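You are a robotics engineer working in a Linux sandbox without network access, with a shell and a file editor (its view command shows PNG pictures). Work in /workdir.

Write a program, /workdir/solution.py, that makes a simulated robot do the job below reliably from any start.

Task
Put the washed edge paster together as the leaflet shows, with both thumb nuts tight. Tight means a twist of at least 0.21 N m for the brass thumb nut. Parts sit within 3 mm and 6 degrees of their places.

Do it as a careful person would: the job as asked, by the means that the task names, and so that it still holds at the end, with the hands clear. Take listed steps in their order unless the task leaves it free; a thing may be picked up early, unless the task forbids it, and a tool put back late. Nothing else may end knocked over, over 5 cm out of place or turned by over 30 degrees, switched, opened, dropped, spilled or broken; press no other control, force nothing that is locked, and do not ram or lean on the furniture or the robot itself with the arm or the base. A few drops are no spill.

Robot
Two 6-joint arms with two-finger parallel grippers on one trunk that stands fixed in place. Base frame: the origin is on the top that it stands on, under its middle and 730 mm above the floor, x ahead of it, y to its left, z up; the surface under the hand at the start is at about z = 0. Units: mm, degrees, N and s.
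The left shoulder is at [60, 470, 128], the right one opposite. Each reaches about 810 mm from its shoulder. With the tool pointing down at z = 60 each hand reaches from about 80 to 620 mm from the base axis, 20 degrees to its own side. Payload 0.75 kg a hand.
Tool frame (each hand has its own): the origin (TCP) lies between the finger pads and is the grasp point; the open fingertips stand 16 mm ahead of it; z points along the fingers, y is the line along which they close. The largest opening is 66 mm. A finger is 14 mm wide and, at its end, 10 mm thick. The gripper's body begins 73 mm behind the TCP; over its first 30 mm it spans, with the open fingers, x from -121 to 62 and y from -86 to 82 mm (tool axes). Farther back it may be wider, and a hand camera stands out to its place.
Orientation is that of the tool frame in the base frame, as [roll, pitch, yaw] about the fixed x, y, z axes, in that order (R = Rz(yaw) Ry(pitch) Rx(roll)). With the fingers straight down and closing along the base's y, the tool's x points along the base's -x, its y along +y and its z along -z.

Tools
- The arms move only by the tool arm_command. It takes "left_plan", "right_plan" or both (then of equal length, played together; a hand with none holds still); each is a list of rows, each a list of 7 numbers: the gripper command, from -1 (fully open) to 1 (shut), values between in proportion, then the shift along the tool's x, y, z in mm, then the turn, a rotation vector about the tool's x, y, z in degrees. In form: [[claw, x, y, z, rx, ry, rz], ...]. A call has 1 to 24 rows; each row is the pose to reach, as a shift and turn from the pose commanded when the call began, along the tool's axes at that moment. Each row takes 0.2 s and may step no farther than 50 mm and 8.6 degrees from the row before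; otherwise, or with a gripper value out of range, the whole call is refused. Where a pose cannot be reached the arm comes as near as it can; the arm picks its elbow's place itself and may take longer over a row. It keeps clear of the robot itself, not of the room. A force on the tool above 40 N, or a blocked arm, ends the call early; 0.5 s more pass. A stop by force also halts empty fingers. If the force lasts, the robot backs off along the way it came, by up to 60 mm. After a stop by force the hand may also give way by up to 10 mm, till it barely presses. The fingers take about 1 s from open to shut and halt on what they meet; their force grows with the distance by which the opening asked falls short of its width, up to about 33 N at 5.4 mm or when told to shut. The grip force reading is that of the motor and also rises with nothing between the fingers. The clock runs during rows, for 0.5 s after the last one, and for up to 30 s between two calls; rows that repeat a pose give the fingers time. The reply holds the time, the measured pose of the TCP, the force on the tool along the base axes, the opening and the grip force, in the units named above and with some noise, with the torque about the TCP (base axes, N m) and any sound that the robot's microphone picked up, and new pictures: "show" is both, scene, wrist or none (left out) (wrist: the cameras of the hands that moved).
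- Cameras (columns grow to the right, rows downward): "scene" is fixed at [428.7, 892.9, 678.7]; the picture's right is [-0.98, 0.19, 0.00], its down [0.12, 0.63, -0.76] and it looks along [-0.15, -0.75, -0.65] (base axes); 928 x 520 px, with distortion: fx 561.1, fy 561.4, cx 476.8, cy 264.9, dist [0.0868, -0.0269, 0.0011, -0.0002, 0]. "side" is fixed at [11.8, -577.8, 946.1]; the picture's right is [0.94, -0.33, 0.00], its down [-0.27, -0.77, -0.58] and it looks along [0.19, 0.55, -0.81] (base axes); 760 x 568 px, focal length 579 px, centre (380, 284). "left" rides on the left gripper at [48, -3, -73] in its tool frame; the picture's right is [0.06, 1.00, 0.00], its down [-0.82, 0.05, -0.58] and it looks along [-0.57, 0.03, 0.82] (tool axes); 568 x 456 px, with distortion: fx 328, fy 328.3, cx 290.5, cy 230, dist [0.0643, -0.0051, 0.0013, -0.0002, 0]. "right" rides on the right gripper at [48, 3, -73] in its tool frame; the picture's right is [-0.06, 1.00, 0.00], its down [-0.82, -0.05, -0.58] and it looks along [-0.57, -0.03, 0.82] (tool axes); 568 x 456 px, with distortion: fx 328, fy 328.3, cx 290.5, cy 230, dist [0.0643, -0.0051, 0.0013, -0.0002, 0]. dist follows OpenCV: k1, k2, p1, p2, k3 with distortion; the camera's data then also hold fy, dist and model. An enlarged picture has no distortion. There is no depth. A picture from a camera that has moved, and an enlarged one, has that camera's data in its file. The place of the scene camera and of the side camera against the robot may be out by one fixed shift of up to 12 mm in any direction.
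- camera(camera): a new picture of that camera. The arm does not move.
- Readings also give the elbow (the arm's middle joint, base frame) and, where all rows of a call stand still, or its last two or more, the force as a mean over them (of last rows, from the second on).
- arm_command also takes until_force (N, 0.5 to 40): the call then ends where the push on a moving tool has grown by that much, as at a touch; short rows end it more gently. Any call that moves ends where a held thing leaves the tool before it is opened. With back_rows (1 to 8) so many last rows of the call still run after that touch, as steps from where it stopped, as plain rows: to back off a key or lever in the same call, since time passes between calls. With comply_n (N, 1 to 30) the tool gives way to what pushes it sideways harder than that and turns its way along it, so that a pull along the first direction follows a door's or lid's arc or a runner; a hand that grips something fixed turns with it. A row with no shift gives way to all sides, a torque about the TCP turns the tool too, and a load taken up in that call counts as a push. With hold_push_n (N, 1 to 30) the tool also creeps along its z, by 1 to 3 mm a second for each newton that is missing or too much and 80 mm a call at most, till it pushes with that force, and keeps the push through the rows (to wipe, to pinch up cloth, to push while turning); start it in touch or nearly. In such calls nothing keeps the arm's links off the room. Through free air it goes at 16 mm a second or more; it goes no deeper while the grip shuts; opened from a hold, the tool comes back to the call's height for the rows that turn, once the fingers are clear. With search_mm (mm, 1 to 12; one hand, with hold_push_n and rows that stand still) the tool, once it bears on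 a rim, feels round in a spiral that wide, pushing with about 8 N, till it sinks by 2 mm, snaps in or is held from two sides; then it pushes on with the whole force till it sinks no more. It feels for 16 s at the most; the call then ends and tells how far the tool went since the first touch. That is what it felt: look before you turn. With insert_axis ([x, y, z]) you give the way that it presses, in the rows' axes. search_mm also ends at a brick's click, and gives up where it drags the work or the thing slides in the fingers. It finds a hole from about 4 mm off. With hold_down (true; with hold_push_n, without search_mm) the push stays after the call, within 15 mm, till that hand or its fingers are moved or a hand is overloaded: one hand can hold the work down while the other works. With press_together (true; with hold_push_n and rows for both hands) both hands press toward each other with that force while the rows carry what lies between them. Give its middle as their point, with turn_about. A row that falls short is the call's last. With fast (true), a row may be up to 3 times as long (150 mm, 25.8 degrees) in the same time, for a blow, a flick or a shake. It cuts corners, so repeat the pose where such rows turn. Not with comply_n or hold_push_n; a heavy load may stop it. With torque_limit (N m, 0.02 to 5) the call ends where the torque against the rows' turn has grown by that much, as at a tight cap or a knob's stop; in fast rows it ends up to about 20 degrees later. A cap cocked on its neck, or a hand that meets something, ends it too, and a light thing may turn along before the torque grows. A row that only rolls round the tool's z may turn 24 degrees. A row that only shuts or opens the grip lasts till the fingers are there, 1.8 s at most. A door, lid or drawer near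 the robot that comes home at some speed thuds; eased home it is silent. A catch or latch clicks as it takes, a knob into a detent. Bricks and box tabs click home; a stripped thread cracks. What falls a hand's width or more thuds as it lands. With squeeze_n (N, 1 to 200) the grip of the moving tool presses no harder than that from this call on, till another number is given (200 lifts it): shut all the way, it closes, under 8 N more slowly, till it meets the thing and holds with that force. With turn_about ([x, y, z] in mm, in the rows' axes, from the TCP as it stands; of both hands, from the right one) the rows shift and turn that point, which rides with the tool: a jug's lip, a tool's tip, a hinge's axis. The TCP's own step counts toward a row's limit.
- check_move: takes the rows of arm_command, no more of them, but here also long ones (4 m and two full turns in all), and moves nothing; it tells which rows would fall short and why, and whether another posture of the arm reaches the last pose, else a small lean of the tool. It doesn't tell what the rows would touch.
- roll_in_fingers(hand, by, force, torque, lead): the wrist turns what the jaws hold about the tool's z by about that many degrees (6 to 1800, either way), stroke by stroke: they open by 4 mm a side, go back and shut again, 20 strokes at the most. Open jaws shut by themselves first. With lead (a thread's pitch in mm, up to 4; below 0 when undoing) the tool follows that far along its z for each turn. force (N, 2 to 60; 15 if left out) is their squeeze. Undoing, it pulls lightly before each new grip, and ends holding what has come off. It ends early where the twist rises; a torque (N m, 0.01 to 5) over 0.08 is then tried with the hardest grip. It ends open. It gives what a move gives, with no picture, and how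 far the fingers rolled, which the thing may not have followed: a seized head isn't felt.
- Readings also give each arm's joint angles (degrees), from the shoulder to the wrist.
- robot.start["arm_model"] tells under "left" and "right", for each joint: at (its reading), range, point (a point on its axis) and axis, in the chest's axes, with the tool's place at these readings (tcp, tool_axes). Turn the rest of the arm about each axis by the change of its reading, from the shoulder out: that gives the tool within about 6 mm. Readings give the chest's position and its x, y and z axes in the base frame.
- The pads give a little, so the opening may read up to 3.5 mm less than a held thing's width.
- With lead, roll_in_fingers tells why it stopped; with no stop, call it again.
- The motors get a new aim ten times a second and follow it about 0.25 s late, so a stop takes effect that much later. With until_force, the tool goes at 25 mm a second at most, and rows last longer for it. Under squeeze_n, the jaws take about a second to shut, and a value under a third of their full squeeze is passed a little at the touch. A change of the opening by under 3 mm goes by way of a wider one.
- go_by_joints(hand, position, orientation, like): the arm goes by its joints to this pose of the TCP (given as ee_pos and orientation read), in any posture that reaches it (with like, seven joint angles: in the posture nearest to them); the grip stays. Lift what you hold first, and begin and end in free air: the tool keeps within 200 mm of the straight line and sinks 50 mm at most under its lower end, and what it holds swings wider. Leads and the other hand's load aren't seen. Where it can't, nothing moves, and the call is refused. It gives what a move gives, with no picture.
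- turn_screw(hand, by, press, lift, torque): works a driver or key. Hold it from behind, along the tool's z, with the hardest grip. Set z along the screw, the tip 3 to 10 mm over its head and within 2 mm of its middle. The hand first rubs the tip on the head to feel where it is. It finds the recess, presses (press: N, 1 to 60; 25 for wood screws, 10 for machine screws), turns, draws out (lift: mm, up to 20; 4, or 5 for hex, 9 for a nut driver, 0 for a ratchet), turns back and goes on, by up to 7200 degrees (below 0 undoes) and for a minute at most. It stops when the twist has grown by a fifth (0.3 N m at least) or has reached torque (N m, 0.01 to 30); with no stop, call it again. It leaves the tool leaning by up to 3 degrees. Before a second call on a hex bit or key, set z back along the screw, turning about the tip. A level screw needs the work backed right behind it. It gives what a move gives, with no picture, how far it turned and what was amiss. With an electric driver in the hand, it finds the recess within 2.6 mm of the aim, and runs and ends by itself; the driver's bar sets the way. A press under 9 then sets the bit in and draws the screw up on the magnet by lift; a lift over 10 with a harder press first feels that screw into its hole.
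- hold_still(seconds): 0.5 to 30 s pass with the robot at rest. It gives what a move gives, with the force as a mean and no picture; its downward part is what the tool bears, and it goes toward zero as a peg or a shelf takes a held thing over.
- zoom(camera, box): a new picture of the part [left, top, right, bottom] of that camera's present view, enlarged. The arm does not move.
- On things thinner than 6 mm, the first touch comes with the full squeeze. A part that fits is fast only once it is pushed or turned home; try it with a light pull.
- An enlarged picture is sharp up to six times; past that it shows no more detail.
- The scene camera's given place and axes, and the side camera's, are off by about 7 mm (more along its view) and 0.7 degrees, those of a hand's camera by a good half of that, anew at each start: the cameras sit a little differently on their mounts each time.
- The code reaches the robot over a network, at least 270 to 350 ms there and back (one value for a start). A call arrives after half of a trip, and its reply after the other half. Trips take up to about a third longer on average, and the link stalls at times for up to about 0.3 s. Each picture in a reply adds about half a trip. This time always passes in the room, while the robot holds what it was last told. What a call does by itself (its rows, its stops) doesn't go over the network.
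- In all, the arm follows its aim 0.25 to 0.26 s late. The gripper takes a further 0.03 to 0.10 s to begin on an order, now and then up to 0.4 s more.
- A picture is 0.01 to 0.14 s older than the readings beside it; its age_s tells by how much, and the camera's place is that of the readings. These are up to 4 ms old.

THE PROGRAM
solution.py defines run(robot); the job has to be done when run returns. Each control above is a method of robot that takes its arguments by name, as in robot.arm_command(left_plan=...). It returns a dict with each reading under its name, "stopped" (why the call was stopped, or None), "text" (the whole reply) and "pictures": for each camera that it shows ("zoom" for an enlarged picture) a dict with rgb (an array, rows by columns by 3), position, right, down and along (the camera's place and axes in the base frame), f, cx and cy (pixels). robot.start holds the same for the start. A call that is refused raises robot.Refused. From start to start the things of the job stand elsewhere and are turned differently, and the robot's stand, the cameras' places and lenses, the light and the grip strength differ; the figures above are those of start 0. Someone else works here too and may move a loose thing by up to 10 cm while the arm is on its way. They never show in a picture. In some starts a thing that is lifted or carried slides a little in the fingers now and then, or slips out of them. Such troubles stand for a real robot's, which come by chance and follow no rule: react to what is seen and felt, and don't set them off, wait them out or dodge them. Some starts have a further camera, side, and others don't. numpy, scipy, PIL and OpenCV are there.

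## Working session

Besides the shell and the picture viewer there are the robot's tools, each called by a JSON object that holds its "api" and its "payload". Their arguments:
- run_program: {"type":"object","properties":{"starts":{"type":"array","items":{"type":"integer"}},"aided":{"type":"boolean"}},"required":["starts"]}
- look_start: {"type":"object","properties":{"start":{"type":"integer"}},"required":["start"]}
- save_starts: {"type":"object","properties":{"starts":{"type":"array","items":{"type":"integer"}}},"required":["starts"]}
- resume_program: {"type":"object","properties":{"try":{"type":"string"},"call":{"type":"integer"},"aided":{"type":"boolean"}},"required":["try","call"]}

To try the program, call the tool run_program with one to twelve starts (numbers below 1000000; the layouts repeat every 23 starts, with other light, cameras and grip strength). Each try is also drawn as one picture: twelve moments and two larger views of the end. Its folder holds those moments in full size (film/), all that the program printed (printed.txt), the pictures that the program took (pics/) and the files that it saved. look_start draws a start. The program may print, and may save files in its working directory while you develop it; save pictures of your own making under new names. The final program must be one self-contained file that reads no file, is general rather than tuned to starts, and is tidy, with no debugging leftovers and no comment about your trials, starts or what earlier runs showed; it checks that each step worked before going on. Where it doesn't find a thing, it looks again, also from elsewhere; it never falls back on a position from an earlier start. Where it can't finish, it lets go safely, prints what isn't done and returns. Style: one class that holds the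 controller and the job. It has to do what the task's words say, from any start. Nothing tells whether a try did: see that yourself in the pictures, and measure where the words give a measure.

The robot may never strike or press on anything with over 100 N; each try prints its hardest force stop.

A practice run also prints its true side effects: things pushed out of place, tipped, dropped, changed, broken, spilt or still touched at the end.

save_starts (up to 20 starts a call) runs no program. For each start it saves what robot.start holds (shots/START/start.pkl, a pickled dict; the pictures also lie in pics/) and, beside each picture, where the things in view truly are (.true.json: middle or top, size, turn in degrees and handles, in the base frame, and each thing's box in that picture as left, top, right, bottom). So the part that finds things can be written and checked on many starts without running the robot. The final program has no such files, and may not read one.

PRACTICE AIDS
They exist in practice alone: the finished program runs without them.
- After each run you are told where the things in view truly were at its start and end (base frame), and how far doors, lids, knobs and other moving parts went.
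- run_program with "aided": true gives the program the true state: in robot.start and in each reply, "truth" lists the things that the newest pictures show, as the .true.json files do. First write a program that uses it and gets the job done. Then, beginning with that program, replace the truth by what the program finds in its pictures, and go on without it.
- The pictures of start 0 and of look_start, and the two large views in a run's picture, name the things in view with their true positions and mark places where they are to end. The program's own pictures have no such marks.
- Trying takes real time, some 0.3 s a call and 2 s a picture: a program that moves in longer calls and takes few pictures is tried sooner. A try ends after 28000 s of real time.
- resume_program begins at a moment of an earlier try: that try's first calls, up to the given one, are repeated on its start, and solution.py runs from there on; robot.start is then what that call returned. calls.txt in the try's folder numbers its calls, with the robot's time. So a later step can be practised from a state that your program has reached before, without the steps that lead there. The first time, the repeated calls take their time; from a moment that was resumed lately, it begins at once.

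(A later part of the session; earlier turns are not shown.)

```bash
cd /workdir; cat src/a_geom.py src/b_view.py
```

```text
import functools
import itertools
from types import SimpleNamespace as Record

import cv2
import numpy as np
from scipy.ndimage import gaussian_filter1d, maximum_filter1d
from scipy.spatial import ConvexHull
from scipy.spatial.transform import Rotation

X, Y, Z = np.eye(3)
DOWN = np.diag([-1.0, 1.0, -1.0, 1.0])


# ---------------------------------------------------------------- poses (4 x 4, mm, degrees)

def shift(x=0.0, y=0.0, z=0.0):
    pose = np.eye(4)
    pose[:3, 3] = x, y, z
    return pose


def turn(axis, degrees):
    pose = np.eye(4)
    pose[:3, :3] = cv2.Rodrigues(np.radians(degrees) * np.asarray(axis, float))[0]
    return pose


def inv(pose):
    out = np.eye(4)
    out[:3, :3] = pose[:3, :3].T
    out[:3, 3] = -pose[:3, :3].T @ pose[:3, 3]
    return out


def carry(pose, points):
    return points @ pose[:3, :3].T + pose[:3, 3]


def from_step(step):
    """The pose that shifts by step[:3] and turns by the rotation vector step[3:]."""
    pose = turn(step[3:], 1.0)
    pose[:3, 3] = step[:3]
    return pose


def to_step(pose):
    return np.r_[pose[:3, 3], np.degrees(Rotation.from_matrix(pose[:3, :3]).as_rotvec())]


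def unit(vectors):
    return vectors / (np.linalg.norm(vectors, axis=-1, keepdims=True) + 1e-12)


def yaw_of(pose):
    return np.degrees(np.arctan2(pose[1, 0], pose[0, 0]))


def flattened(pose):
    """The nearest pose that stands upright on the table."""
    return shift(*pose[:2, 3]) @ turn(Z, yaw_of(pose))


def wrap(degrees):
    return (degrees + 180.0) % 360.0 - 180.0


# ---------------------------------------------------------------- shapes: unions of convex solids

def solid(corners, colour=None, rounding=0.0):
    """A convex solid. One without a colour is only kept clear of, and never looked for in a picture."""
    return Record(corners=np.array(corners, float), colour=colour, rounding=rounding)


def block(xs, ys, zs, colour=None, rounding=0.0):
    return solid(list(itertools.product(xs, ys, zs)), colour, rounding)


def circle(radius, sides):
    angles = np.arange(sides) * 2 * np.pi / sides
    return radius * np.c_[np.cos(angles), np.sin(angles)]


def peg(x, y, profile, colour=None, sides=16):
    """An upright round solid; profile lists (z, radius)."""
    return solid([(x + a, y + b, z) for z, r in profile for a, b in circle(r, sides)], colour)


def drum(profile, colour, sides=24):
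    """A round solid about the x axis; profile lists (x, radius)."""
    return solid([(x, a, b) for x, r in profile for a, b in circle(r, sides)], colour)


def faces_and_edges(corners):
    hull = ConvexHull(corners)
    _, first, face_of = np.unique(hull.equations.round(5) + 0.0, axis=0, return_index=True, return_inverse=True)
    planes, face_of, edges = hull.equations[first], face_of.ravel(), []
    for i, triangle in enumerate(hull.simplices):
        for k, j in enumerate(hull.neighbors[i]):
            if j > i and planes[face_of[i], :3] @ planes[face_of[j], :3] < 0.99999:
                a, b = np.delete(triangle, k)
                edges.append((corners[a], corners[b], planes[face_of[i], :3], planes[face_of[j], :3]))
    return planes, edges


def depth_inside(shape, points):
    """How deep each point lies in the shape (below 0: about how far outside)."""
    height = shape.planes[:, :3] @ points.T + shape.planes[:, 3:]
    return -np.min([face.max(axis=0) for face in np.split(height, shape.first_plane[1:])], axis=0)


def make_shape(solids, rims=(), spacing=1.0, coarse=5.0):
    """Planes for ray and clearance tests, and points along the edges that a camera can see.

    rims are further outlines on its top or bottom, such as holes, as (corner points, colour)."""
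    planes, rows, colours, wire = [], [], [], []

    def add_edge(a, b, normal_a, normal_b, rounding, colour):
        count = max(1, round(np.linalg.norm(b - a) / spacing))
        for share in (np.arange(count) + 0.5) / count:
            rows.append(np.r_[a + share * (b - a), unit(b - a), normal_a, normal_b, rounding])
            colours.append(colour)

    for part in solids:
        faces, edges = faces_and_edges(part.corners)
        planes.append(faces)
        for edge in edges:
            wire.append(np.linspace(edge[0], edge[1], int(np.linalg.norm(edge[1] - edge[0]) / coarse) + 2))
            if part.colour:
                add_edge(*edge, part.rounding, part.colour)
    for outline, colour in rims:
        facing = Z if outline[0, 2] > 0 else -Z
        for a, b in zip(outline, np.roll(outline, -1, axis=0)):
            add_edge(a, b, facing, facing, -1.0, colour)
    corners = np.vstack([part.corners for part in solids])
    shape = Record(solids=solids, planes=np.vstack(planes), low=corners.min(axis=0), high=corners.max(axis=0),
                   first_plane=np.cumsum([0] + [len(p) for p in planes[:-1]]), corners=corners)
    wire = np.vstack(wire)
    shape.wire = wire[np.unique((wire / 2).round(), axis=0, return_index=True)[1]]
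    shape.middle = (shape.low + shape.high) / 2
    shape.radius = np.linalg.norm(corners - shape.middle, axis=1).max()
    if rows:
        rows = np.array(rows)
        points, normal_a, normal_b, rim = rows[:, :3], rows[:, 6:9], rows[:, 9:12], rows[:, 12] < 0
        overlap = (normal_a * normal_b).sum(axis=1, keepdims=True)
        covered = sum(depth_inside(shape, points + 0.15 * face + 0.3 * unit(overlap * face - other)) > 0
                      for face, other in ((normal_a, normal_b), (normal_b, normal_a)))
        keep = np.flatnonzero(rim | (covered == 0))
        keep = np.random.default_rng(0).permutation(keep)
        shape.edge = Record(point=points[keep], along=rows[keep, 3:6], normal_a=normal_a[keep],
                            normal_b=normal_b[keep], rounding=np.maximum(rows[keep, 12], 0), rim=rim[keep],
                            colour=np.array(colours)[keep])
    return shape


def gap_between(shape_a, pose_a, shape_b, pose_b, far=30.0):
    """About how far apart two shapes are; below 0 where they overlap, and at most far."""
    if np.linalg.norm(carry(pose_a, shape_a.middle) - carry(pose_b, shape_b.middle)) > (
            shape_a.radius + shape_b.radius + far):
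        return far
    gap, between = far, inv(pose_b) @ pose_a
    for shape, points in ((shape_b, carry(between, shape_a.wire)), (shape_a, carry(inv(between), shape_b.wire))):
        points = points[((points > shape.low - gap) & (points < shape.high + gap)).all(axis=1)]
        if len(points):
            gap = min(gap, -depth_inside(shape, points).max())
    return gap


def hidden_by(shape, eye, points, margin=0.0):
    """Whether the shape, grown by margin, lies between the eye and each point (all in the shape's axes)."""
    normals = shape.planes[:, :3].astype(np.float32)
    start = normals @ eye.astype(np.float32) + (shape.planes[:, 3] - margin).astype(np.float32)
    slope = (points - eye).astype(np.float32) @ normals.T
    slope[np.abs(slope) < 1e-6] = 1e-6
    cross = -start / slope
    enter = np.maximum.reduceat(np.where(slope < 0, cross, 0.0), shape.first_plane, axis=1)
    leave = np.minimum.reduceat(np.where(slope > 0, cross, 1.0), shape.first_plane, axis=1)
    return (enter < leave).any(axis=1)


# ---------------------------------------------------------------- pictures

def camera_pose(picture):
    pose = np.eye(4)
    u, _, vt = np.linalg.svd(np.c_[picture["right"], picture["down"], picture["along"]])
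    pose[:3, :3], pose[:3, 3] = u @ vt, picture["position"]
    return pose


def make_view(picture, white=None):
    """A picture with its lens, as log brightness and two colour shares, white balanced on the grey table."""
    rgb = np.asarray(picture["rgb"], np.float32) + 6.0
    if white is None:
        sample = rgb[::4, ::4].reshape(-1, 3)
        sample = sample[(sample.min(axis=1) > 65) & (sample.max(axis=1) < 1.35 * sample.min(axis=1))]
        white = np.median(sample / sample.mean(axis=1, keepdims=True), axis=0) if len(sample) > 50 else np.ones(3)
    rgb = cv2.GaussianBlur(rgb / np.float32(white), (0, 0), 0.7)
    red, green, blue = cv2.split(rgb)
    total = red + green + blue
    tone = cv2.merge([np.log(total / 3), 2.12 * (red - green) / total, 1.22 * (red + green - 2 * blue) / total])
    return Record(rgb=picture["rgb"], tone=tone, white=white, pose=camera_pose(picture), size=rgb.shape[1::-1],
                  focal=np.array([picture["f"], picture.get("fy", picture["f"])]), masks={}, slopes=None,
                  centre=np.array([picture["cx"], picture["cy"]]) - 0.5,
                  dist=np.array(picture.get("dist", np.zeros(5)), float))


def project(view, points):
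    """Pixels of points given in the camera's axes."""
    depth = np.maximum(points[..., 2], 1.0)
    x, y = points[..., 0] / depth, points[..., 1] / depth
    k1, k2, p1, p2, fx, fy, cx, cy = np.r_[view.dist[:4], view.focal, view.centre].tolist()
    square = np.minimum(x * x + y * y, 2.0)
    gain = 1 + square * (k1 + k2 * square) + 2 * p1 * y + 2 * p2 * x
    return np.stack([(x * gain + p2 * square) * fx + cx, (y * gain + p1 * square) * fy + cy], axis=-1)


def in_picture(view, pixels, border=2):
    columns, rows = pixels[..., 0], pixels[..., 1]
    return (np.minimum(columns, rows) >= border) & (columns < view.size[0] - border) & (rows < view.size[1] - border)


HUES = {"green": (188, 22, 0.14), "blue": (246, 14, 0.28), "red": (33, 9, 0.28), "gold": (73, 8, 0.42),
        "wood": (57, 6, 0.28)}
GREYS = ("steel", "white", "black")


def colour_mask(view, colour):
    """How well, from 0 to 1, each pixel has the colour. Paper is what outshines the table."""
    if colour not in view.masks:
        a, b = view.tone[..., 1], view.tone[..., 2]
        strength = np.hypot(a, b)
        if colour in HUES:
            hue, width, least = HUES[colour]
            off = np.abs(wrap(np.degrees(np.arctan2(b, a)) - hue))
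            mask = np.clip(2.0 - off / width, 0, 1) * np.clip(2 * strength / least - 1, 0, 1)
        else:
            mask = np.clip(2.5 - strength / 0.1, 0, 1)
        if colour == "paper":
            light = view.tone[..., 0]
            mask *= np.clip((light - np.percentile(light[light > light.mean() - 0.2], 30)) / 0.2 - 0.6, 0, 1)
        view.masks[colour] = mask.astype(np.float32)
    return view.masks[colour]


def sample(image, pixels):
    pixels = pixels.astype(np.float32)
    return cv2.remap(image, pixels[..., 0], pixels[..., 1], cv2.INTER_LINEAR, borderMode=cv2.BORDER_REPLICATE)


def outline_mask(view, shape, pose):
    """The pixels that the shape covers when it has this pose in the camera's axes."""
    mask = np.zeros(view.size[::-1], np.uint8)
    for part in shape.solids:
        corners = carry(pose, part.corners)
        ahead, behind = corners[corners[:, 2] > 10], corners[corners[:, 2] <= 10, None]
        if len(ahead):
            cuts = behind + (ahead - behind) * (10 - behind[..., 2:]) / (ahead[:, 2:] - behind[..., 2:])
            pixels = project(view, np.vstack([ahead, cuts.reshape(-1, 3)]))
            cv2.fillConvexPoly(mask, cv2.convexHull((pixels * 8).round().astype(np.int32)), 1, shift=3)
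    return mask


def visible_edges(view, shape, pose, screens=(), most=500, whole=False):
    """The edge points of a shape that this view shows (whole: also beyond its border). Poses are in its axes.

    screens lists (shape, pose, margin) of other things that may stand in the way."""
    edge, eye = shape.edge, inv(pose)[:3, 3]
    sight = unit(edge.point - eye)
    face_a, face_b = -(edge.normal_a * sight).sum(axis=1), -(edge.normal_b * sight).sum(axis=1)
    contour = face_a * face_b < 0
    sharp = (edge.normal_a * edge.normal_b).sum(axis=1) < 0.8
    crease = (np.minimum(face_a, face_b) > 0.08) & (sharp | edge.rim) & (edge.colour != "black")
    side = np.cross(sight, edge.along)
    index = np.flatnonzero((contour | crease) & (np.linalg.norm(side, axis=1) > 0.25))
    if not whole:
        index = index[in_picture(view, project(view, carry(pose, edge.point[index])), 3)]
    index = index[:3 * most]
    middle = unit(edge.normal_a[index] + edge.normal_b[index])
    side = unit(side[index])
    side *= np.where((side * middle).sum(axis=1) < 0, -1, 1)[:, None]
    clear = ~hidden_by(shape, eye, edge.point[index] + 0.2 * middle - 0.3 * sight[index])
    points = edge.point[index] + edge.rounding[index, None] * (
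        np.where(contour[index, None], side, middle) - np.sqrt(2) * middle)
    seen = carry(pose, points)
    clear &= seen[:, 2] > 20
    for other, other_pose, margin in screens:
        back = inv(other_pose)
        clear[clear] = ~hidden_by(other, back[:3, 3], carry(back, seen[clear]), margin)
    keep = np.flatnonzero(clear)[:most]
    index, points, seen, side = index[keep], points[keep], seen[keep], side[keep]
    pixels = project(view, seen)
    tangent = unit(project(view, seen + 0.1 * edge.along[index] @ pose[:3, :3].T) - pixels)
    normal = np.c_[tangent[:, 1], -tangent[:, 0]]
    outward = project(view, seen + 0.1 * side @ pose[:3, :3].T) - pixels
    normal *= np.where((normal * outward).sum(axis=1) < 0, -1, 1)[:, None]
    outer = contour[index] & ~hidden_by(shape, eye, eye + 1.6 * (edge.point[index] + 1.5 * side - eye))
    return Record(index=index, point=points, pixel=pixels, normal=normal, contour=contour[index], outer=outer,
                  colour=edge.colour[index])


def slopes_of(view):
    if view.slopes is None:
        weighted = view.tone * np.float32([1.0, 1.3, 1.3])
        view.slopes = [cv2.Scharr(weighted, -1, *order, scale=1 / 32) for order in ((1, 0), (0, 1))]
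    return view.slopes


def edge_strength(view, edges, reach):
    """For each edge point, how much the picture looks like that edge at -reach .. reach pixels across it."""
    normal = edges.normal[:, None, :]
    tangent = normal[..., ::-1] * (1, -1)
    line = edges.pixel[:, None, :] + np.arange(-reach, reach + 1)[None, :, None] * normal
    slope_x, slope_y = (sum(sample(s, line + k * tangent) for k in (-2, -1, 0, 1, 2)) / 5 for s in slopes_of(view))
    across = np.linalg.norm(slope_x * normal[..., :1] + slope_y * normal[..., 1:], axis=2)
    along = np.linalg.norm(slope_x * tangent[..., :1] + slope_y * tangent[..., 1:], axis=2)
    weight = np.clip(1.5 - 2.5 * along / (across + 1e-4), 0, 1) * in_picture(view, line)
    for colour in set(edges.colour):
        rows = edges.colour == colour
        mask = colour_mask(view, colour)
        inner, beyond = (sample(mask, line[rows] + k * normal[rows]) for k in (-2.5, 2.5))
        if colour in HUES:
            weight[rows] *= np.where(edges.outer[rows, None], inner * (1 - 0.85 * beyond), inner * beyond)
        else:
            weight[rows] *= 0.15 + 0.85 * inner
    return across, weight


def find_peaks(across, weight, count=6):
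    """The strongest few edges on each search line: where they are (pixels) and how good (0 to 1)."""
    before, here, after = across[:, :-2], across[:, 1:-1], across[:, 2:]
    good = np.where((here > before) & (here >= after), weight[:, 1:-1] * here ** 2 / (here ** 2 + 0.02 ** 2), 0)
    place = np.arange(here.shape[1]) - here.shape[1] // 2 + 0.5 * (after - before) / np.maximum(
        2 * here - before - after, 1e-6) * (good > 0)
    best = np.argsort(-good, axis=1)[:, :count]
    return np.take_along_axis(place, best, 1), np.take_along_axis(good, best, 1)


def edge_jacobian(view, edges, pose):
    """Pixels that each edge point moves across its edge for a step of the shape in its own axes."""
    seen = carry(pose, edges.point)
    scale = edges.normal * view.focal / seen[:, 2:]
    pull = np.c_[scale, -(scale * seen[:, :2]).sum(axis=1) / seen[:, 2]] @ pose[:3, :3]
    return np.c_[pull, np.radians(np.cross(edges.point, pull))]


def settle(jacobian, place, good, starts, offset, widths, worth):
    """From each start, climb to the nearest step that lays the edges on peaks. Steps are in units of the prior."""
    steps = starts
    for width in widths:
        miss = place[None] - (steps @ jacobian.T).astype(np.float32)[..., None]
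        like = good[None] * np.exp(-0.5 * (miss / width) ** 2)
        total = like.sum(axis=2) + 0.15
        share = like.sum(axis=2) / total * worth / width ** 2
        pull = (like * miss).sum(axis=2) / total * worth / width ** 2
        stiffness = np.einsum("sn,ni,nj->sij", share, jacobian, jacobian, optimize=True) + np.eye(len(offset))
        steps = steps + np.linalg.solve(stiffness, (pull @ jacobian - steps - offset)[..., None])[..., 0]
    score = worth * np.log(total / 0.15).sum(axis=1) - 0.5 * ((steps + offset) ** 2).sum(axis=1)
    return steps, score, stiffness, like.max(axis=2)


def best_starts(jacobian, place, good, offset, reach, rng, keep=10):
    """Search the whole prior, from coarse to fine, for the steps that lay most edges on peaks."""
    table = np.zeros((len(place), 2 * reach + 1), np.float32)
    np.maximum.at(table, (np.arange(len(place))[:, None], np.clip(place.round().astype(int) + reach, 0, 2 * reach)),
                  good)
    rows, size = np.arange(len(place)) * table.shape[1], len(offset)
    moves, directions = np.linalg.eigh(jacobian.T @ jacobian / len(place))
    moves = np.sqrt(np.maximum(moves, 1e-9))
    steps = np.vstack([np.zeros(size), 1.2 * rng.normal(size=(2500, size)) - offset])
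    width = max(moves.max() / 5, 1.0)
    while True:
        field = gaussian_filter1d(maximum_filter1d(table, int(width) * 2 + 1, axis=1), 0.6 * width, axis=1)
        columns = np.clip((steps @ jacobian.T).round().astype(int) + reach, 0, 2 * reach)
        score = field.ravel()[rows + columns].mean(axis=1) - 0.003 * ((steps + offset) ** 2).sum(axis=1)
        steps = steps[np.argsort(-score)[:60]]
        if width <= 1.0:
            break
        width = max(width / 1.7, 1.0)
        spread = np.minimum(1.3 * width / moves, 0.6)
        steps = np.vstack([steps, np.repeat(steps, 25, axis=0) + rng.normal(size=(1500, size)) * spread @ directions.T])
    chosen = [steps[0]]
    for step in steps[1:]:
        if len(chosen) < keep and min(np.linalg.norm((step - other) @ directions * moves) for other in chosen) > 1.0:
            chosen.append(step)
    return np.array(chosen)


def fit_shape(views, shape, guess, spread, search=True, most=400):
    """Lay a shape's edges on the pictures.

    views lists (view, the camera's pose, screens) in the axes of guess. spread (6 x k) is the square root of
    the guess's covariance, as steps in the shape's own axes. Gives the pose, its covariance and the share of
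    the edges that were found."""
    rng = np.random.default_rng(1)
    offset, pose = np.zeros(spread.shape[1]), guess
    fit = Record(pose=guess, support=0.0, outer_support=0.0, count=0, covariance=spread @ spread.T, score=0.0)
    for stage in ("wide", "near", "fine") if search else ("near", "fine"):
        seen = []
        for view, camera, screens in views:
            back = inv(camera)
            edges = visible_edges(view, shape, back @ pose, [(s, back @ p, m) for s, p, m in screens], most)
            if len(edges.index) >= 8:
                seen.append((view, edges, edge_jacobian(view, edges, back @ pose) @ spread))
        if not seen:
            return fit
        jacobian = np.vstack([item[2] for item in seen])
        doubt = np.percentile(np.linalg.norm(jacobian, axis=1), 90)
        reach = int(np.clip({"wide": 3 * doubt + 4, "near": min(doubt + 4, 9), "fine": 4}[stage], 4, 110))
        peaks = [find_peaks(*edge_strength(view, edges, reach + 1), count=min(reach // 2 + 1, 12))
                 for view, edges, _ in seen]
        place, good = (np.vstack(column).astype(np.float32) for column in zip(*peaks))
        worth = min(1.0, 60.0 / len(place))
        if stage == "fine":
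            starts, widths = np.zeros((1, len(offset))), (1.2, 1.0, 0.8, 0.8, 0.8, 0.8)
        else:
            narrow = 1.0 if stage == "wide" else min(1.0, 3.0 / doubt)
            starts = narrow * best_starts(jacobian * narrow, place, good, offset * narrow, reach, rng)
            widths = (2.0, 1.5, 1.2, 1.0, 1.0)
        steps, score, stiffness, found = settle(jacobian, place, good, starts, offset, widths, worth)
        best = np.argmax(score)
        offset, pose = offset + steps[best], pose @ from_step(spread @ steps[best])
    outer = np.concatenate([edges.outer for _, edges, _ in seen])
    found = np.minimum(found[best] / 0.4, 1.0)
    return Record(pose=pose, support=found.mean(), outer_support=found[outer].mean() if outer.any() else 0.0,
                  count=len(found), covariance=spread @ np.linalg.inv(stiffness[best]) @ spread.T,
                  score=score[best], surprise=np.linalg.norm(offset))


def spread_of(millimetres, degrees, axes=np.eye(4)):
    """A spread (6 x 6) for shifts along and turns about the given axes, which are a pose in the shape's own."""
    spread = np.zeros((6, 6))
    spread[:3, :3] = spread[3:, 3:] = axes[:3, :3]
    spread[:3, 3:] = np.radians(np.cross(axes[:3, 3], axes[:3, :3].T).T)
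    return spread * np.r_[np.broadcast_to(millimetres, 3), np.broadcast_to(degrees, 3)]


def root_of(covariance):
    sizes, directions = np.linalg.eigh(covariance)
    return directions * np.sqrt(np.maximum(sizes, 1e-9))
```

```bash
cd /workdir; cat src/c_models.py src/d_arm.py
```

```text
# ---------------------------------------------------------------- the edge paster and what stands around it

def frame_shape():
    """Origin under the middle of the base plate; x to the right and y to the rear, seen from the label."""
    parts = [block((-105, 105), (-80, 80), (0, 14), "green", 3.0)]

    def wall(xs, ys, top, rounding=0.4):
        parts.append(block(xs, ys, (13.99, top), "green", rounding))

    for side in (-1, 1):
        def across(*values):
            return [side * value for value in values]

        wall(across(71.85, 84.15), (19.9, 41.7), 93, 1.0)
        wall(across(71.85, 84.15), (-25.7, -3.9), 93, 1.0)
        wall(across(71.85, 84.15), (-25.7, 41.7), 34, 1.0)
        parts.append(peg(78 * side, 31, [(92.99, 4), (117.8, 4), (119, 3)], "steel"))
        parts.append(peg(78 * side, -15, [(92.99, 3), (99.8, 3), (101.8, 2)], "steel"))
        wall(across(46.6, 50.6), (-10, 26), 22)
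        wall((-30, 30), np.add(8, across(28.1, 32)), 22)
        wall(across(40.6, 45.6), (42.2, 67.6), 26)
        for xs, ys in (((40.5, 44.5), (-73.4, -22.7)), ((53.6, 57.6), (-73.4, -22.7)),
                       ((40.5, 57.6), (-73.4, -69.6)), ((40.5, 57.6), (-26.6, -22.7))):
            wall(across(*xs), ys, 26)
    wall((-45.6, 45.6), (62.6, 67.6), 26)
    wall((-30, 30), (39.9, 43.4), 22)
    return make_shape(parts, spacing=1.5)


def bearing_shape(colour, floor, height):
    parts = [block((-13, 13), (-11.1, 11.1), (0, floor), colour)]
    for side in (-1, 1):
        cheek = [(5.5, floor - 0.01), (11.1, floor - 0.01), (11.1, height), (7.2, height), (5.5, height - 1.7)]
        parts.append(solid([(x, side * y, z) for x in (-13, 13) for y, z in cheek], colour))
        flange = [(8.3, 0), (13, 0), (13, height), (6.8, height), (6.8, 3)]
        parts += [solid([(end * x, side * y, z) for y in (11.09, 16) for x, z in flange], colour) for end in (-1, 1)]
    return make_shape(parts, spacing=0.5)


def roller_shape(radius, knob):
    parts = [drum([(-94, 5), (101 if knob else 94, 5)], "steel", 16),
             drum([(-64, 6.5), (-62, 8), (62, 8), (64, 6.5)], "steel"),
             drum([(-38, radius - 0.7), (-37.3, radius), (37.3, radius), (38, radius - 0.7)], "steel", 36)]
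    if knob:
        parts.append(drum([(100, 24.6), (101.3, 25.9), (112.7, 25.9), (114, 24.6)], "red", 36))
    return make_shape(parts)


def rounded_outline(half_x, half_y, radius, z):
    corner = circle(radius, 16)
    return np.array([(sx * (half_x - radius) + corner[k % 16, 0], sy * (half_y - radius) + corner[k % 16, 1], z)
                     for first, (sx, sy) in enumerate(((1, 1), (-1, 1), (-1, -1), (1, -1)))
                     for k in range(4 * first, 4 * first + 5)])


def trough_shape():
    return make_shape([solid(np.vstack([rounded_outline(46, 27.5, 2.5, z) for z in (0, 26)]), "white", 0.6)])


def keeper_shape():
    holes = [(np.c_[circle(4.6, 24) + (0, y), np.full(24, z)], "steel") for y in (-23, 23) for z in (0, 12)]
    return make_shape([block((-11, 11), (-36, 36), (0, 12), "steel", 0.3)], holes, 0.7)


def nut_shape():
    parts = [peg(0, 0, [(5.5, 13.75), (17, 13.75)], "gold", 24), peg(0, 0, [(0, 8.5), (5.51, 8.5)], "gold", 24)]
    return make_shape(parts, [(np.c_[circle(4.25, 24), np.full(24, z)], "gold") for z in (0, 17)], 0.5)


def wiper_shape():
    return make_shape([block((-40, 40), (0, 10), (0, 75), "red", 1.2), block((-40, 40), (0, 18), (0, 14), "red", 1.2),
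                       block((-37, 37), (-17.5, 0.01), (35, 39), "red", 0.5)])


def feed_table_shape():
    legs = [block((45 * side, 53 * side), (-27, 15), (0, 56), "gold", 0.5) for side in (-1, 1)]
    return make_shape([block((-53, 53), (-27, 27), (50, 56), "gold", 0.5),
                       block((-4, 4), (-27, 11), (50, 78), "gold", 0.5)] + legs)


def cradle_shape():
    parts = [block((-75, 75), (-62, 62), (0, 8.5), "wood", 0.3)]
    for xs in ((-57.5, -47.5), (47.5, 57.5)):
        parts.append(block(xs, (-59, 59), (8.49, 26), "wood"))
        parts += [block(xs, ys, (25.99, 36), "wood") for ys in ((-59, -46), (-27, -12), (12, 27), (46, 59))]
    return make_shape(parts, spacing=1.5)


def leaflet_shape():
    board = [(x, y, z) for x in (-210, 210) for y, z in ((-96.5, 3), (-93, 0), (46.5, 262), (43, 265))]
    return make_shape([solid(board, "paper"), block((-175, 175), (-90, 96), (0, 4))], spacing=3.0, coarse=15.0)


def open_tips_shape():
    """The outline of the wide open fingertips, exact as the hand's own camera sees it."""
    corners = ((8.5, 33.1, 16), (-1.4, 32.6, 16), (-1.4, 33.1, 16), (18.1, 52, -30), (-16.3, 36.3, -30))
    shape = make_shape([solid([(x, side * y, z) for x, y, z in corners], "black") for side in (-1, 1)], spacing=0.5)
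    shape.edge = Record(**{name: rows[shape.edge.point[:, 2] > -29] for name, rows in vars(shape.edge).items()})
    return shape


def finger_solids(opening, sections):
    """A solid for each finger; sections lists (z, the span in x, the span in y from the pad outward)."""
    return [solid([(x, side * (opening / 2 + y), z) for z, xs, ys in sections for x in xs for y in ys])
            for side in (-1, 1)]


@functools.lru_cache(maxsize=None)
def finger_shape(opening):
    """Both fingers as the hand's camera sees them, opened by a whole number of millimetres."""
    front = ((FINGERTIP, (-1.5, 8.5), (0, 1.2)), (-30, (-18, 18.1), (3.4, 19)), (-44, (-25, 21), (4.5, 23)))
    root = ((-44, (-25, 25.5), (5.5, 26.5)), (-59, (-27, 27), (6.5, 26.5)), (-74, (-22, 22), (7, 26.5)))
    return make_shape(finger_solids(opening, front) + finger_solids(opening, root))


@functools.lru_cache(maxsize=None)
def hand_shape(opening):
    rail = [(a * x, b * y, z) for x, y in ((22, 80), (31, 15)) for a in (-1, 1) for b in (-1, 1) for z in (-74, -108)]
    housing = ((-121, -102), (-100, -89), (-28, -103), (-28, -125), (-118, -138))
    camera = ((52, -68), (30, -76), (30, -86), (53, -92), (64, -81))
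    finger = ((FINGERTIP, (-7, 8.5), (0, 10)), (-47, (-26, 27), (4.7, 26.5)), (-74, (-22, 22), (6.5, 26.5)))
    return make_shape(finger_solids(opening, finger) + [
        solid(rail), solid([(x, y, z) for x, z in housing for y in (-23, 23)]),
        solid([(x, y, z) for x, z in camera for y in (-10, 10)]), block((-34, 34), (-42, 42), (-235, -108))],
        coarse=6.0)


def grasps_round(point, axis, width, bite=6.0, cost=0.0, across=2.5):
    """Grasps that close along the axis on the point, from every side; the fingertips pass it by bite."""
    side = np.roll(axis, 1)
    level = np.eye(4)
    level[:3] = np.c_[np.cross(axis, side), axis, side, point]
    return [(level @ turn(Y, angle) @ turn(Z, flip) @ shift(-across, 0, bite - FINGERTIP), width, cost)
            for angle in range(0, 360, 10) for flip in (0, 180)]


def resting_poses(shape, centre, twins):
    """The different ways in which a shape with this centre of mass can lie on the table, upright first."""
    planes, downs, rests = faces_and_edges(shape.corners)[0], [], []
    for plane in planes[np.argsort(planes[:, 2])]:
        down, height = plane[:3], plane[:3] @ centre + plane[3]
        stable = (planes[:, :3] @ (centre - height * down) + planes[:, 3]).max() < 1e-3
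        if stable and height > -60 and all((twins[:, :3, :3] @ down @ other).max() < 0.985 for other in downs):
            axis = np.cross(down, -Z) if abs(down[2]) < 0.9999 else X
            downs.append(down)
            rests.append(shift(z=-plane[3]) @ turn(unit(axis), np.degrees(np.arccos(np.clip(-down[2], -1, 1)))))
    return rests


def make_kind(name, shape, colour, centre=(0, 0, 0), grasps=(), twins=(np.eye(4),), round_about=None, mark=None,
              yaws=None):
    """twins are the turns that lay the part onto itself; round_about is the axis of a round part; mark is a
    point amid its colour."""
    kind = Record(name=name, shape=shape, colour=colour, twins=np.array(twins), round_about=round_about, yaws=yaws,
                  centre=np.array(centre, float), mark=np.array(mark or centre, float), rests=[np.eye(4)])
    if grasps:
        kind.grasps, kind.widths, kind.costs = (np.array(column) for column in zip(*grasps))
        kind.rests = resting_poses(shape, kind.centre, kind.twins)
    return kind


def make_thing(kind, pose):
    """One thing on the table. seat is its place in the frame once it is there; done, that it was seen to sit right."""
    return Record(kind=kind, pose=pose, seat=None, done=False, tight=False)


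FINGERTIP, PAD_MIDDLE = 16.0, 2.5
HALF_TURNS = [np.eye(4), turn(Z, 180)]
ROLLS = [turn(X, angle) for angle in range(0, 360, 10)]

FRAME = make_kind("frame", frame_shape(), "green", (0, 0, 14))
CRADLE = make_kind("cradle", cradle_shape(), "wood", (0, 0, 9), twins=HALF_TURNS)
LEAFLET = make_kind("leaflet", leaflet_shape(), "paper", (0, -82, 30), yaws=(-110, -70))
TROUGH = make_kind(
    "trough", trough_shape(), "white", (0, 0, 10),
    grasps_round((0, 0, 20), Y, 55) + grasps_round((15, 0, 11), Y, 55, 5, 2.0)
    + grasps_round((0, 25, 13), Z, 26, 7, 3.0), HALF_TURNS)
BRASS_BEARING = make_kind(
    "brass bearing", bearing_shape("gold", 12.5, 24), "gold", (0, 0, 11),
    grasps_round((0, 0, 9), X, 26, 5) + grasps_round((9, 0, 12), Y, 32, 5, 3.0), HALF_TURNS)
BLUE_BEARING = make_kind(
    "blue bearing", bearing_shape("blue", 22.5, 34), "blue", (0, 0, 15),
    grasps_round((0, 0, 19), X, 26, 5) + grasps_round((0, 10, 27), X, 26, 5, 1.0)
    + grasps_round((9, 0, 17), Y, 32, 5, 3.0), HALF_TURNS)
STEEL_ROLLER = make_kind(
    "steel roller", roller_shape(18, True), "red", (10, 0, 0),
    grasps_round((10, 0, 0), Y, 36, 7.5) + grasps_round((28, 0, 0), Y, 36, 7.5, 2.0)
    + grasps_round((-12, 0, 0), Y, 36, 7.5, 3.0) + grasps_round((51, 0, 0), Y, 16, 7, 5.0), ROLLS, X, (107, 0, 0))
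RUBBER_ROLLER = make_kind(
    "rubber roller", roller_shape(15, False), "steel", (0, 0, 0),
    grasps_round((0, 0, 0), Y, 30, 8) + grasps_round((28, 0, 0), Y, 30, 8, 2.0) + grasps_round((51, 0, 0), Y, 16, 7, 5.0),
    [half @ roll for half in HALF_TURNS for roll in ROLLS], X)
KEEPER = make_kind(
    "keeper plate", keeper_shape(), "steel", (0, 0, 6),
    grasps_round((0, 0, 6), X, 22, 3) + grasps_round((0, 22, 8), X, 22, 3, 3.0) + grasps_round((2, 10, 6), Z, 12, 4, 3.0),
    HALF_TURNS + [shift(z=12) @ turn(axis, 180) for axis in (X, Y)])
NUT = make_kind(
    "thumb nut", nut_shape(), "gold", (0, 0, 10),
    grasps_round((0, 0, 11), X, 27.5, 5, across=0.0) + grasps_round((0, 0, 7.5), X, 27.5, 3.5, 3.0, 0.0),
    [turn(Z, angle) for angle in range(0, 360, 15)], Z)
FEED_TABLE = make_kind(
    "feed table", feed_table_shape(), "gold", (0, -3, 43),
    grasps_round((0, -5, 66), X, 8, 7) + grasps_round((0, -18, 68), X, 8, 6, 2.0)
    + [grasp for side in (-1, 1) for grasp in grasps_round((49 * side, -12, 25), X, 8, 6, 3.0)
       + grasps_round((35 * side, 0, 53), Y, 54, 6, 3.0)])
WIPER = make_kind(
    "wiper", wiper_shape(), "red", (0, 5, 34),
    grasps_round((0, 5, 64), Y, 10, 8) + [
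        grasp for side in (-1, 1) for grasp in grasps_round((22 * side, 5, 64), Y, 10, 8, 2.0)
        + grasps_round((18 * side, -10, 37), Z, 4, 4, 3.0) + grasps_round((18 * side, 15.5, 7), Z, 14, 3, 3.0)])

# The leaflet's steps: the part, its places in the frame, and the height of its origin where it first meets the frame.
STEPS = [(TROUGH, [(0, 8, 14)], 22),
         (BRASS_BEARING, [(-78, 8, 34), (78, 8, 34)], 93),
         (STEEL_ROLLER, [(0, 8, 51.5)], 64),
         (BLUE_BEARING, [(-78, 8, 58), (78, 8, 58)], 93),
         (RUBBER_ROLLER, [(0, 8, 85.5)], 98),
         (KEEPER, [(-78, 8, 93), (78, 8, 93)], 119),
         (NUT, [(-78, 31, 112), (78, 31, 112)], 119),
         (FEED_TABLE, [(0, -42, 14)], 26),
         (WIPER, [(0, 44, 14)], 26)]
# Where a part does not go in, it is tried again at these offsets: across the fingers, and from finger to finger.
TRIALS = [[(0, 0), (1.2, 0), (-1.2, 0)], [(0, 0), (0.6, 0.9), (-0.6, -0.9)], [(2, 0), (-2, 0), (0, 0)],
          [(-0.6, 0.9), (0.6, -0.9), (0, 0)]]
# A nut drops to its place above, and is screwed down from there onto the keeper plate.
KEEPER_TOP, THREAD_PITCH, TIGHT = 105.0, 1.5, 0.21
# How many there are of each kind, in the order in which they are best told apart.
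STOCK = [(LEAFLET, 1), (CRADLE, 1), (FEED_TABLE, 1), (WIPER, 1), (STEEL_ROLLER, 1), (BLUE_BEARING, 2), (NUT, 2),
         (BRASS_BEARING, 2), (TROUGH, 1), (RUBBER_ROLLER, 1), (KEEPER, 2)]

PEDESTAL = make_shape([peg(0, 0, [(-128, 112), (-112, 112)], sides=8), peg(0, 0, [(-112, 76), (-45, 76)], sides=12),
                       peg(0, 0, [(-45, 62), (35, 55)], sides=12), block((-215, -60), (-55, 55), (-128, -60))],
                      coarse=12.0)
UPPER_ARM = make_shape([block((-22, 22), (-22, 22), (30, 290)), block((-30, 85), (-48, 48), (270, 330))], coarse=12.0)
MAST = make_shape([peg(0, 0, [(0, 49), (58, 49)], sides=12), peg(0, 0, [(58, 35), (95, 35)], sides=12),
                   solid([(x + a, b, z) for x, z in ((-10, 95), (-145, 600)) for a, b in circle(28, 8)])], coarse=12.0)
# Until the leaflet has been found, the hands keep out of the space where it may stand.
BACK_OF_TABLE = make_shape([solid([(x, y, z) for y in (-450, 450) for x, z in ((440, 0), (570, 275), (800, 275), (800, 0))])],
                           coarse=15.0)
OPEN_TIPS = open_tips_shape()


# ---------------------------------------------------------------- the arms

LINKS = (((0, 0, 0), Z), ((0, 0, 0), Y), ((59.55, 0, 300), Y), ((0, 0, 300), Z), ((0, 0, 0), Y), ((0, 0, 0), Z))
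HAND_LENGTH = 199.7
JOINT_SIGNS = {"left": (-1, 1, 1, -1, 1, -1), "right": (1, 1, 1, 1, 1, 1)}
LOWEST = np.array([-150.0, -80.0, 30.0, -110.0, 15.0, -168.0])
HIGHEST = np.array([150.0, 68.5, 168.0, 110.0, 122.0, 168.0])
JOINT_PLAY = np.array([0.05, 0.1, 0.12, 0.05, 0.05, 0.05])
# How far each hidden error may be: the joints' zeros, the shoulder's pose, the hand's pose on the wrist.
ERROR_SIZES = np.array([2.0, 1.0, 1.3, 3.0, 1.6, 2.6, 4, 4, 2, 0.3, 0.3, 0.1, 1.5, 1.5, 1.5, 0.3, 0.3, 0.3])
FRAME_DOUBT = np.diag([15.0, 15.0, 0, 0, 0, 3.0])[:, [0, 1, 5]]


def link_poses(shoulder, joints):
    poses = [shoulder]
    for (offset, axis), angle in zip(LINKS, joints):
        link = turn(axis, angle)
        link[:3, 3] = offset
        poses.append(poses[-1] @ link)
    return poses[1:]


def tool_pose(shoulder, joints):
    return link_poses(shoulder, joints)[-1] @ shift(z=HAND_LENGTH)


def solve_joints(shoulder, tools):
    """The joint angles, elbow up, for any stack of tool poses. Out of reach, the elbow comes out straight."""
    local = inv(shoulder) @ tools
    x, y, z = np.moveaxis(local[..., :3, 3] - HAND_LENGTH * local[..., :3, 2], -1, 0)
    upper, fore, crook = np.hypot(59.55, 300), 300.0, np.arctan2(59.55, 300)
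    bend = np.arccos(np.clip((x * x + y * y + z * z - upper ** 2 - fore ** 2) / (2 * upper * fore), -1, 1))
    waist = np.arctan2(y, x)
    lift = np.arctan2(np.hypot(x, y), z) - np.arctan2(fore * np.sin(bend), upper + fore * np.cos(bend))
    cos, sin = np.cos([waist, lift + bend])[..., None], np.sin([waist, lift + bend])[..., None]
    outward = cos[0] * local[..., 0, :3] + sin[0] * local[..., 1, :3]
    row_x = cos[1] * outward - sin[1] * local[..., 2, :3]
    row_y = cos[0] * local[..., 1, :3] - sin[0] * local[..., 0, :3]
    row_z = sin[1] * outward + cos[1] * local[..., 2, :3]
    return np.degrees(np.stack([waist, lift - crook, bend + crook, np.arctan2(row_y[..., 2], row_x[..., 2]),
                                np.arccos(np.clip(row_z[..., 2], -1, 1)),
                                np.arctan2(row_z[..., 1], -row_z[..., 0])], axis=-1))


def tool_effects(shoulder, joints, point):
    """How a point of the tool shifts (mm) and the tool turns for a degree of each joint (6 x 6, base axes)."""
    poses = link_poses(shoulder, joints)
    axes = np.array([pose[:3, :3] @ axis for pose, (_, axis) in zip(poses, LINKS)])
    arms = carry(poses[-1], point + HAND_LENGTH * Z) - np.array([pose[:3, 3] for pose in poses])
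    return np.c_[np.radians(np.cross(axes, arms)), axes].T


def read_joints(reply, hand, shoulder):
    """The joint readings, which come in tenths of a degree, sharpened by the reading of the tool's place."""
    joints = np.delete(reply[hand + "_joint angles"], 2) * JOINT_SIGNS[hand]
    effects = tool_effects(shoulder, joints, np.zeros(3))[:3]
    miss = reply[hand + "_ee_pos"] - tool_pose(shoulder, joints)[:3, 3]
    return joints + effects.T @ np.linalg.solve(effects @ effects.T + 8 * np.eye(3), miss)


def gravity_sag(joints):
    """By how many degrees the soft joints hang below their aim."""
    upper, fore = np.sin(np.radians([joints[1] + 11, joints[1] + joints[2]]))
    return np.array([0, 0.9 * upper + 0.63 * fore, 0.47 * fore, 0, 0, 0])


def friction_lag(joints):
    """By about how many degrees friction holds the joints back."""
    return 0.48 * np.abs(gravity_sag(joints)) + (0.09, 0.23, 0.21, 0.14, 0.16, 0.15)


def make_arm(hand, start):
    """An arm as its readings have it (drawn_...) and as it truly stands (shoulder, zeros, tip, mount)."""
    chest = shift(*start["chest position"]).round()
    shoulder = chest @ shift(*start["arm_model"][hand]["point"][1])
    joints = read_joints(start, hand, shoulder)
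    mount = inv(tool_pose(shoulder, joints)) @ camera_pose(start["pictures"][hand])
    arm = Record(hand=hand, drawn_shoulder=shoulder, drawn_mount=mount, mount=mount,
                 lens=make_view(start["pictures"][hand]),
                 reading=joints, intent=joints, aim=joints - gravity_sag(joints), leaning=np.zeros(6), adrift=True,
                 claw=-1.0, opening=start[hand + "_opening"], load=None)
    return with_errors(arm, np.zeros(len(ERROR_SIZES)))


def with_errors(arm, errors):
    sizes = errors * ERROR_SIZES
    arm.errors, arm.zeros = errors, sizes[:6]
    arm.shoulder, arm.tip = arm.drawn_shoulder @ from_step(sizes[6:12]), from_step(sizes[12:])
    return arm


def tool_at(arm, joints):
    """Where the tool truly is at these joint readings."""
    return tool_pose(arm.shoulder, joints + arm.zeros) @ arm.tip


def joints_for(arm, tools):
    return solve_joints(arm.shoulder, tools @ inv(arm.tip)) - arm.zeros


def strain(arm, joints):
    """A cost that grows near the joints' limits and is infinite beyond them."""
    room = np.minimum(joints - LOWEST, HIGHEST - joints)
    room[..., 2] = np.minimum(room[..., 2], joints[..., 2] + arm.zeros[2] - LOWEST[2])
    cost = np.exp(-np.maximum(room, 0) / (5, 2, 8, 25, 6, 5)) @ (1, 1, 3, 1, 1, 1)
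    return np.where(room.min(axis=-1) < 0, np.inf, cost)


def lean_into_reach(arm, tool, most=40.0):
    """Joints that bring the TCP there with the hand tipped toward the shoulder as little as may be, or None."""
    joints = joints_for(arm, tool)
    if np.isfinite(strain(arm, joints)):
        return joints
    x, y = unit(tool[:2, 3] - arm.shoulder[:2, 3])
    leans = Rotation.from_rotvec(np.radians(np.arange(0.1, most, 0.1))[:, None] * (y, -x, 0)).as_matrix()
    tools = np.repeat(tool[None], len(leans), axis=0)
    tools[:, :3, :3] = leans @ tool[:3, :3]
    joints = joints_for(arm, tools)
    within = np.flatnonzero(np.isfinite(strain(arm, joints)))
    return joints[within[0]] if len(within) else None


def fine_step(arm, tool, point):
    """Joints that bring a point of the tool to where this pose has it.

    The three heavy joints cannot make a small step well, least of all backward: the others make up for them."""
    goal = lean_into_reach(arm, tool)
    if goal is None:
        return None
    change, effects = goal - arm.reading, tool_effects(arm.shoulder, arm.reading + arm.zeros, point)
    levers, weighted = np.linalg.norm(effects[:3], axis=0), effects * np.c_[[5, 5, 1.3, 2.5, 2.5, 2.5]]
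    wanted, free = weighted @ change, np.ones(6, bool)
    for _ in range(3):
        free[:3] &= (np.abs(change) * levers > np.where(change * arm.leaning < 0, 2.0, 0.6))[:3]
        change = np.zeros(6)
        change[free] = np.linalg.lstsq(weighted[:, free], wanted, rcond=1e-2)[0]
    return arm.reading + change


def frame_in_camera(arm, errors, joints, frame):
    trial = with_errors(Record(**vars(arm)), errors)
    return inv(tool_at(trial, joints) @ trial.mount) @ frame


def error_effects(arms, arm, joints, frame):
    """The step of the frame, as this arm's camera sees it, for each hidden error of the arms and of its own place."""
    back = inv(frame_in_camera(arm, arm.errors, joints, frame))
    own = np.array([to_step(back @ frame_in_camera(arm, arm.errors + nudge, joints, frame)) / 0.01
                    for nudge in 0.01 * np.eye(len(arm.errors))]).T
    return np.hstack([own * (other is arm) for other in arms] + [FRAME_DOUBT])


def fit_errors(arms, sightings, frame):
    """Find the hidden errors that explain all sightings of the frame. Gives its pose, and their covariance."""
    floor = np.diag([0.4, 0.4, 0.5, 0.12, 0.12, 0.12]) ** 2
    for _ in range(3):
        pull = -np.concatenate([arm.errors for arm in arms] + [np.zeros(3)])
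        stiffness = np.eye(len(pull))
        for arm, joints, seen, covariance in sightings:
            effects = error_effects(arms, arm, joints, frame)
            miss = to_step(inv(frame_in_camera(arm, arm.errors, joints, frame)) @ seen)
            weight = np.linalg.inv(covariance + floor)
            stiffness, pull = stiffness + effects.T @ weight @ effects, pull + effects.T @ weight @ miss
        step = np.linalg.solve(stiffness, pull)
        for arm, change in zip(arms, np.split(step[:-3], len(arms))):
            with_errors(arm, arm.errors + change)
        frame = frame @ from_step(FRAME_DOUBT @ step[-3:])
    return frame, np.linalg.inv(stiffness)
```

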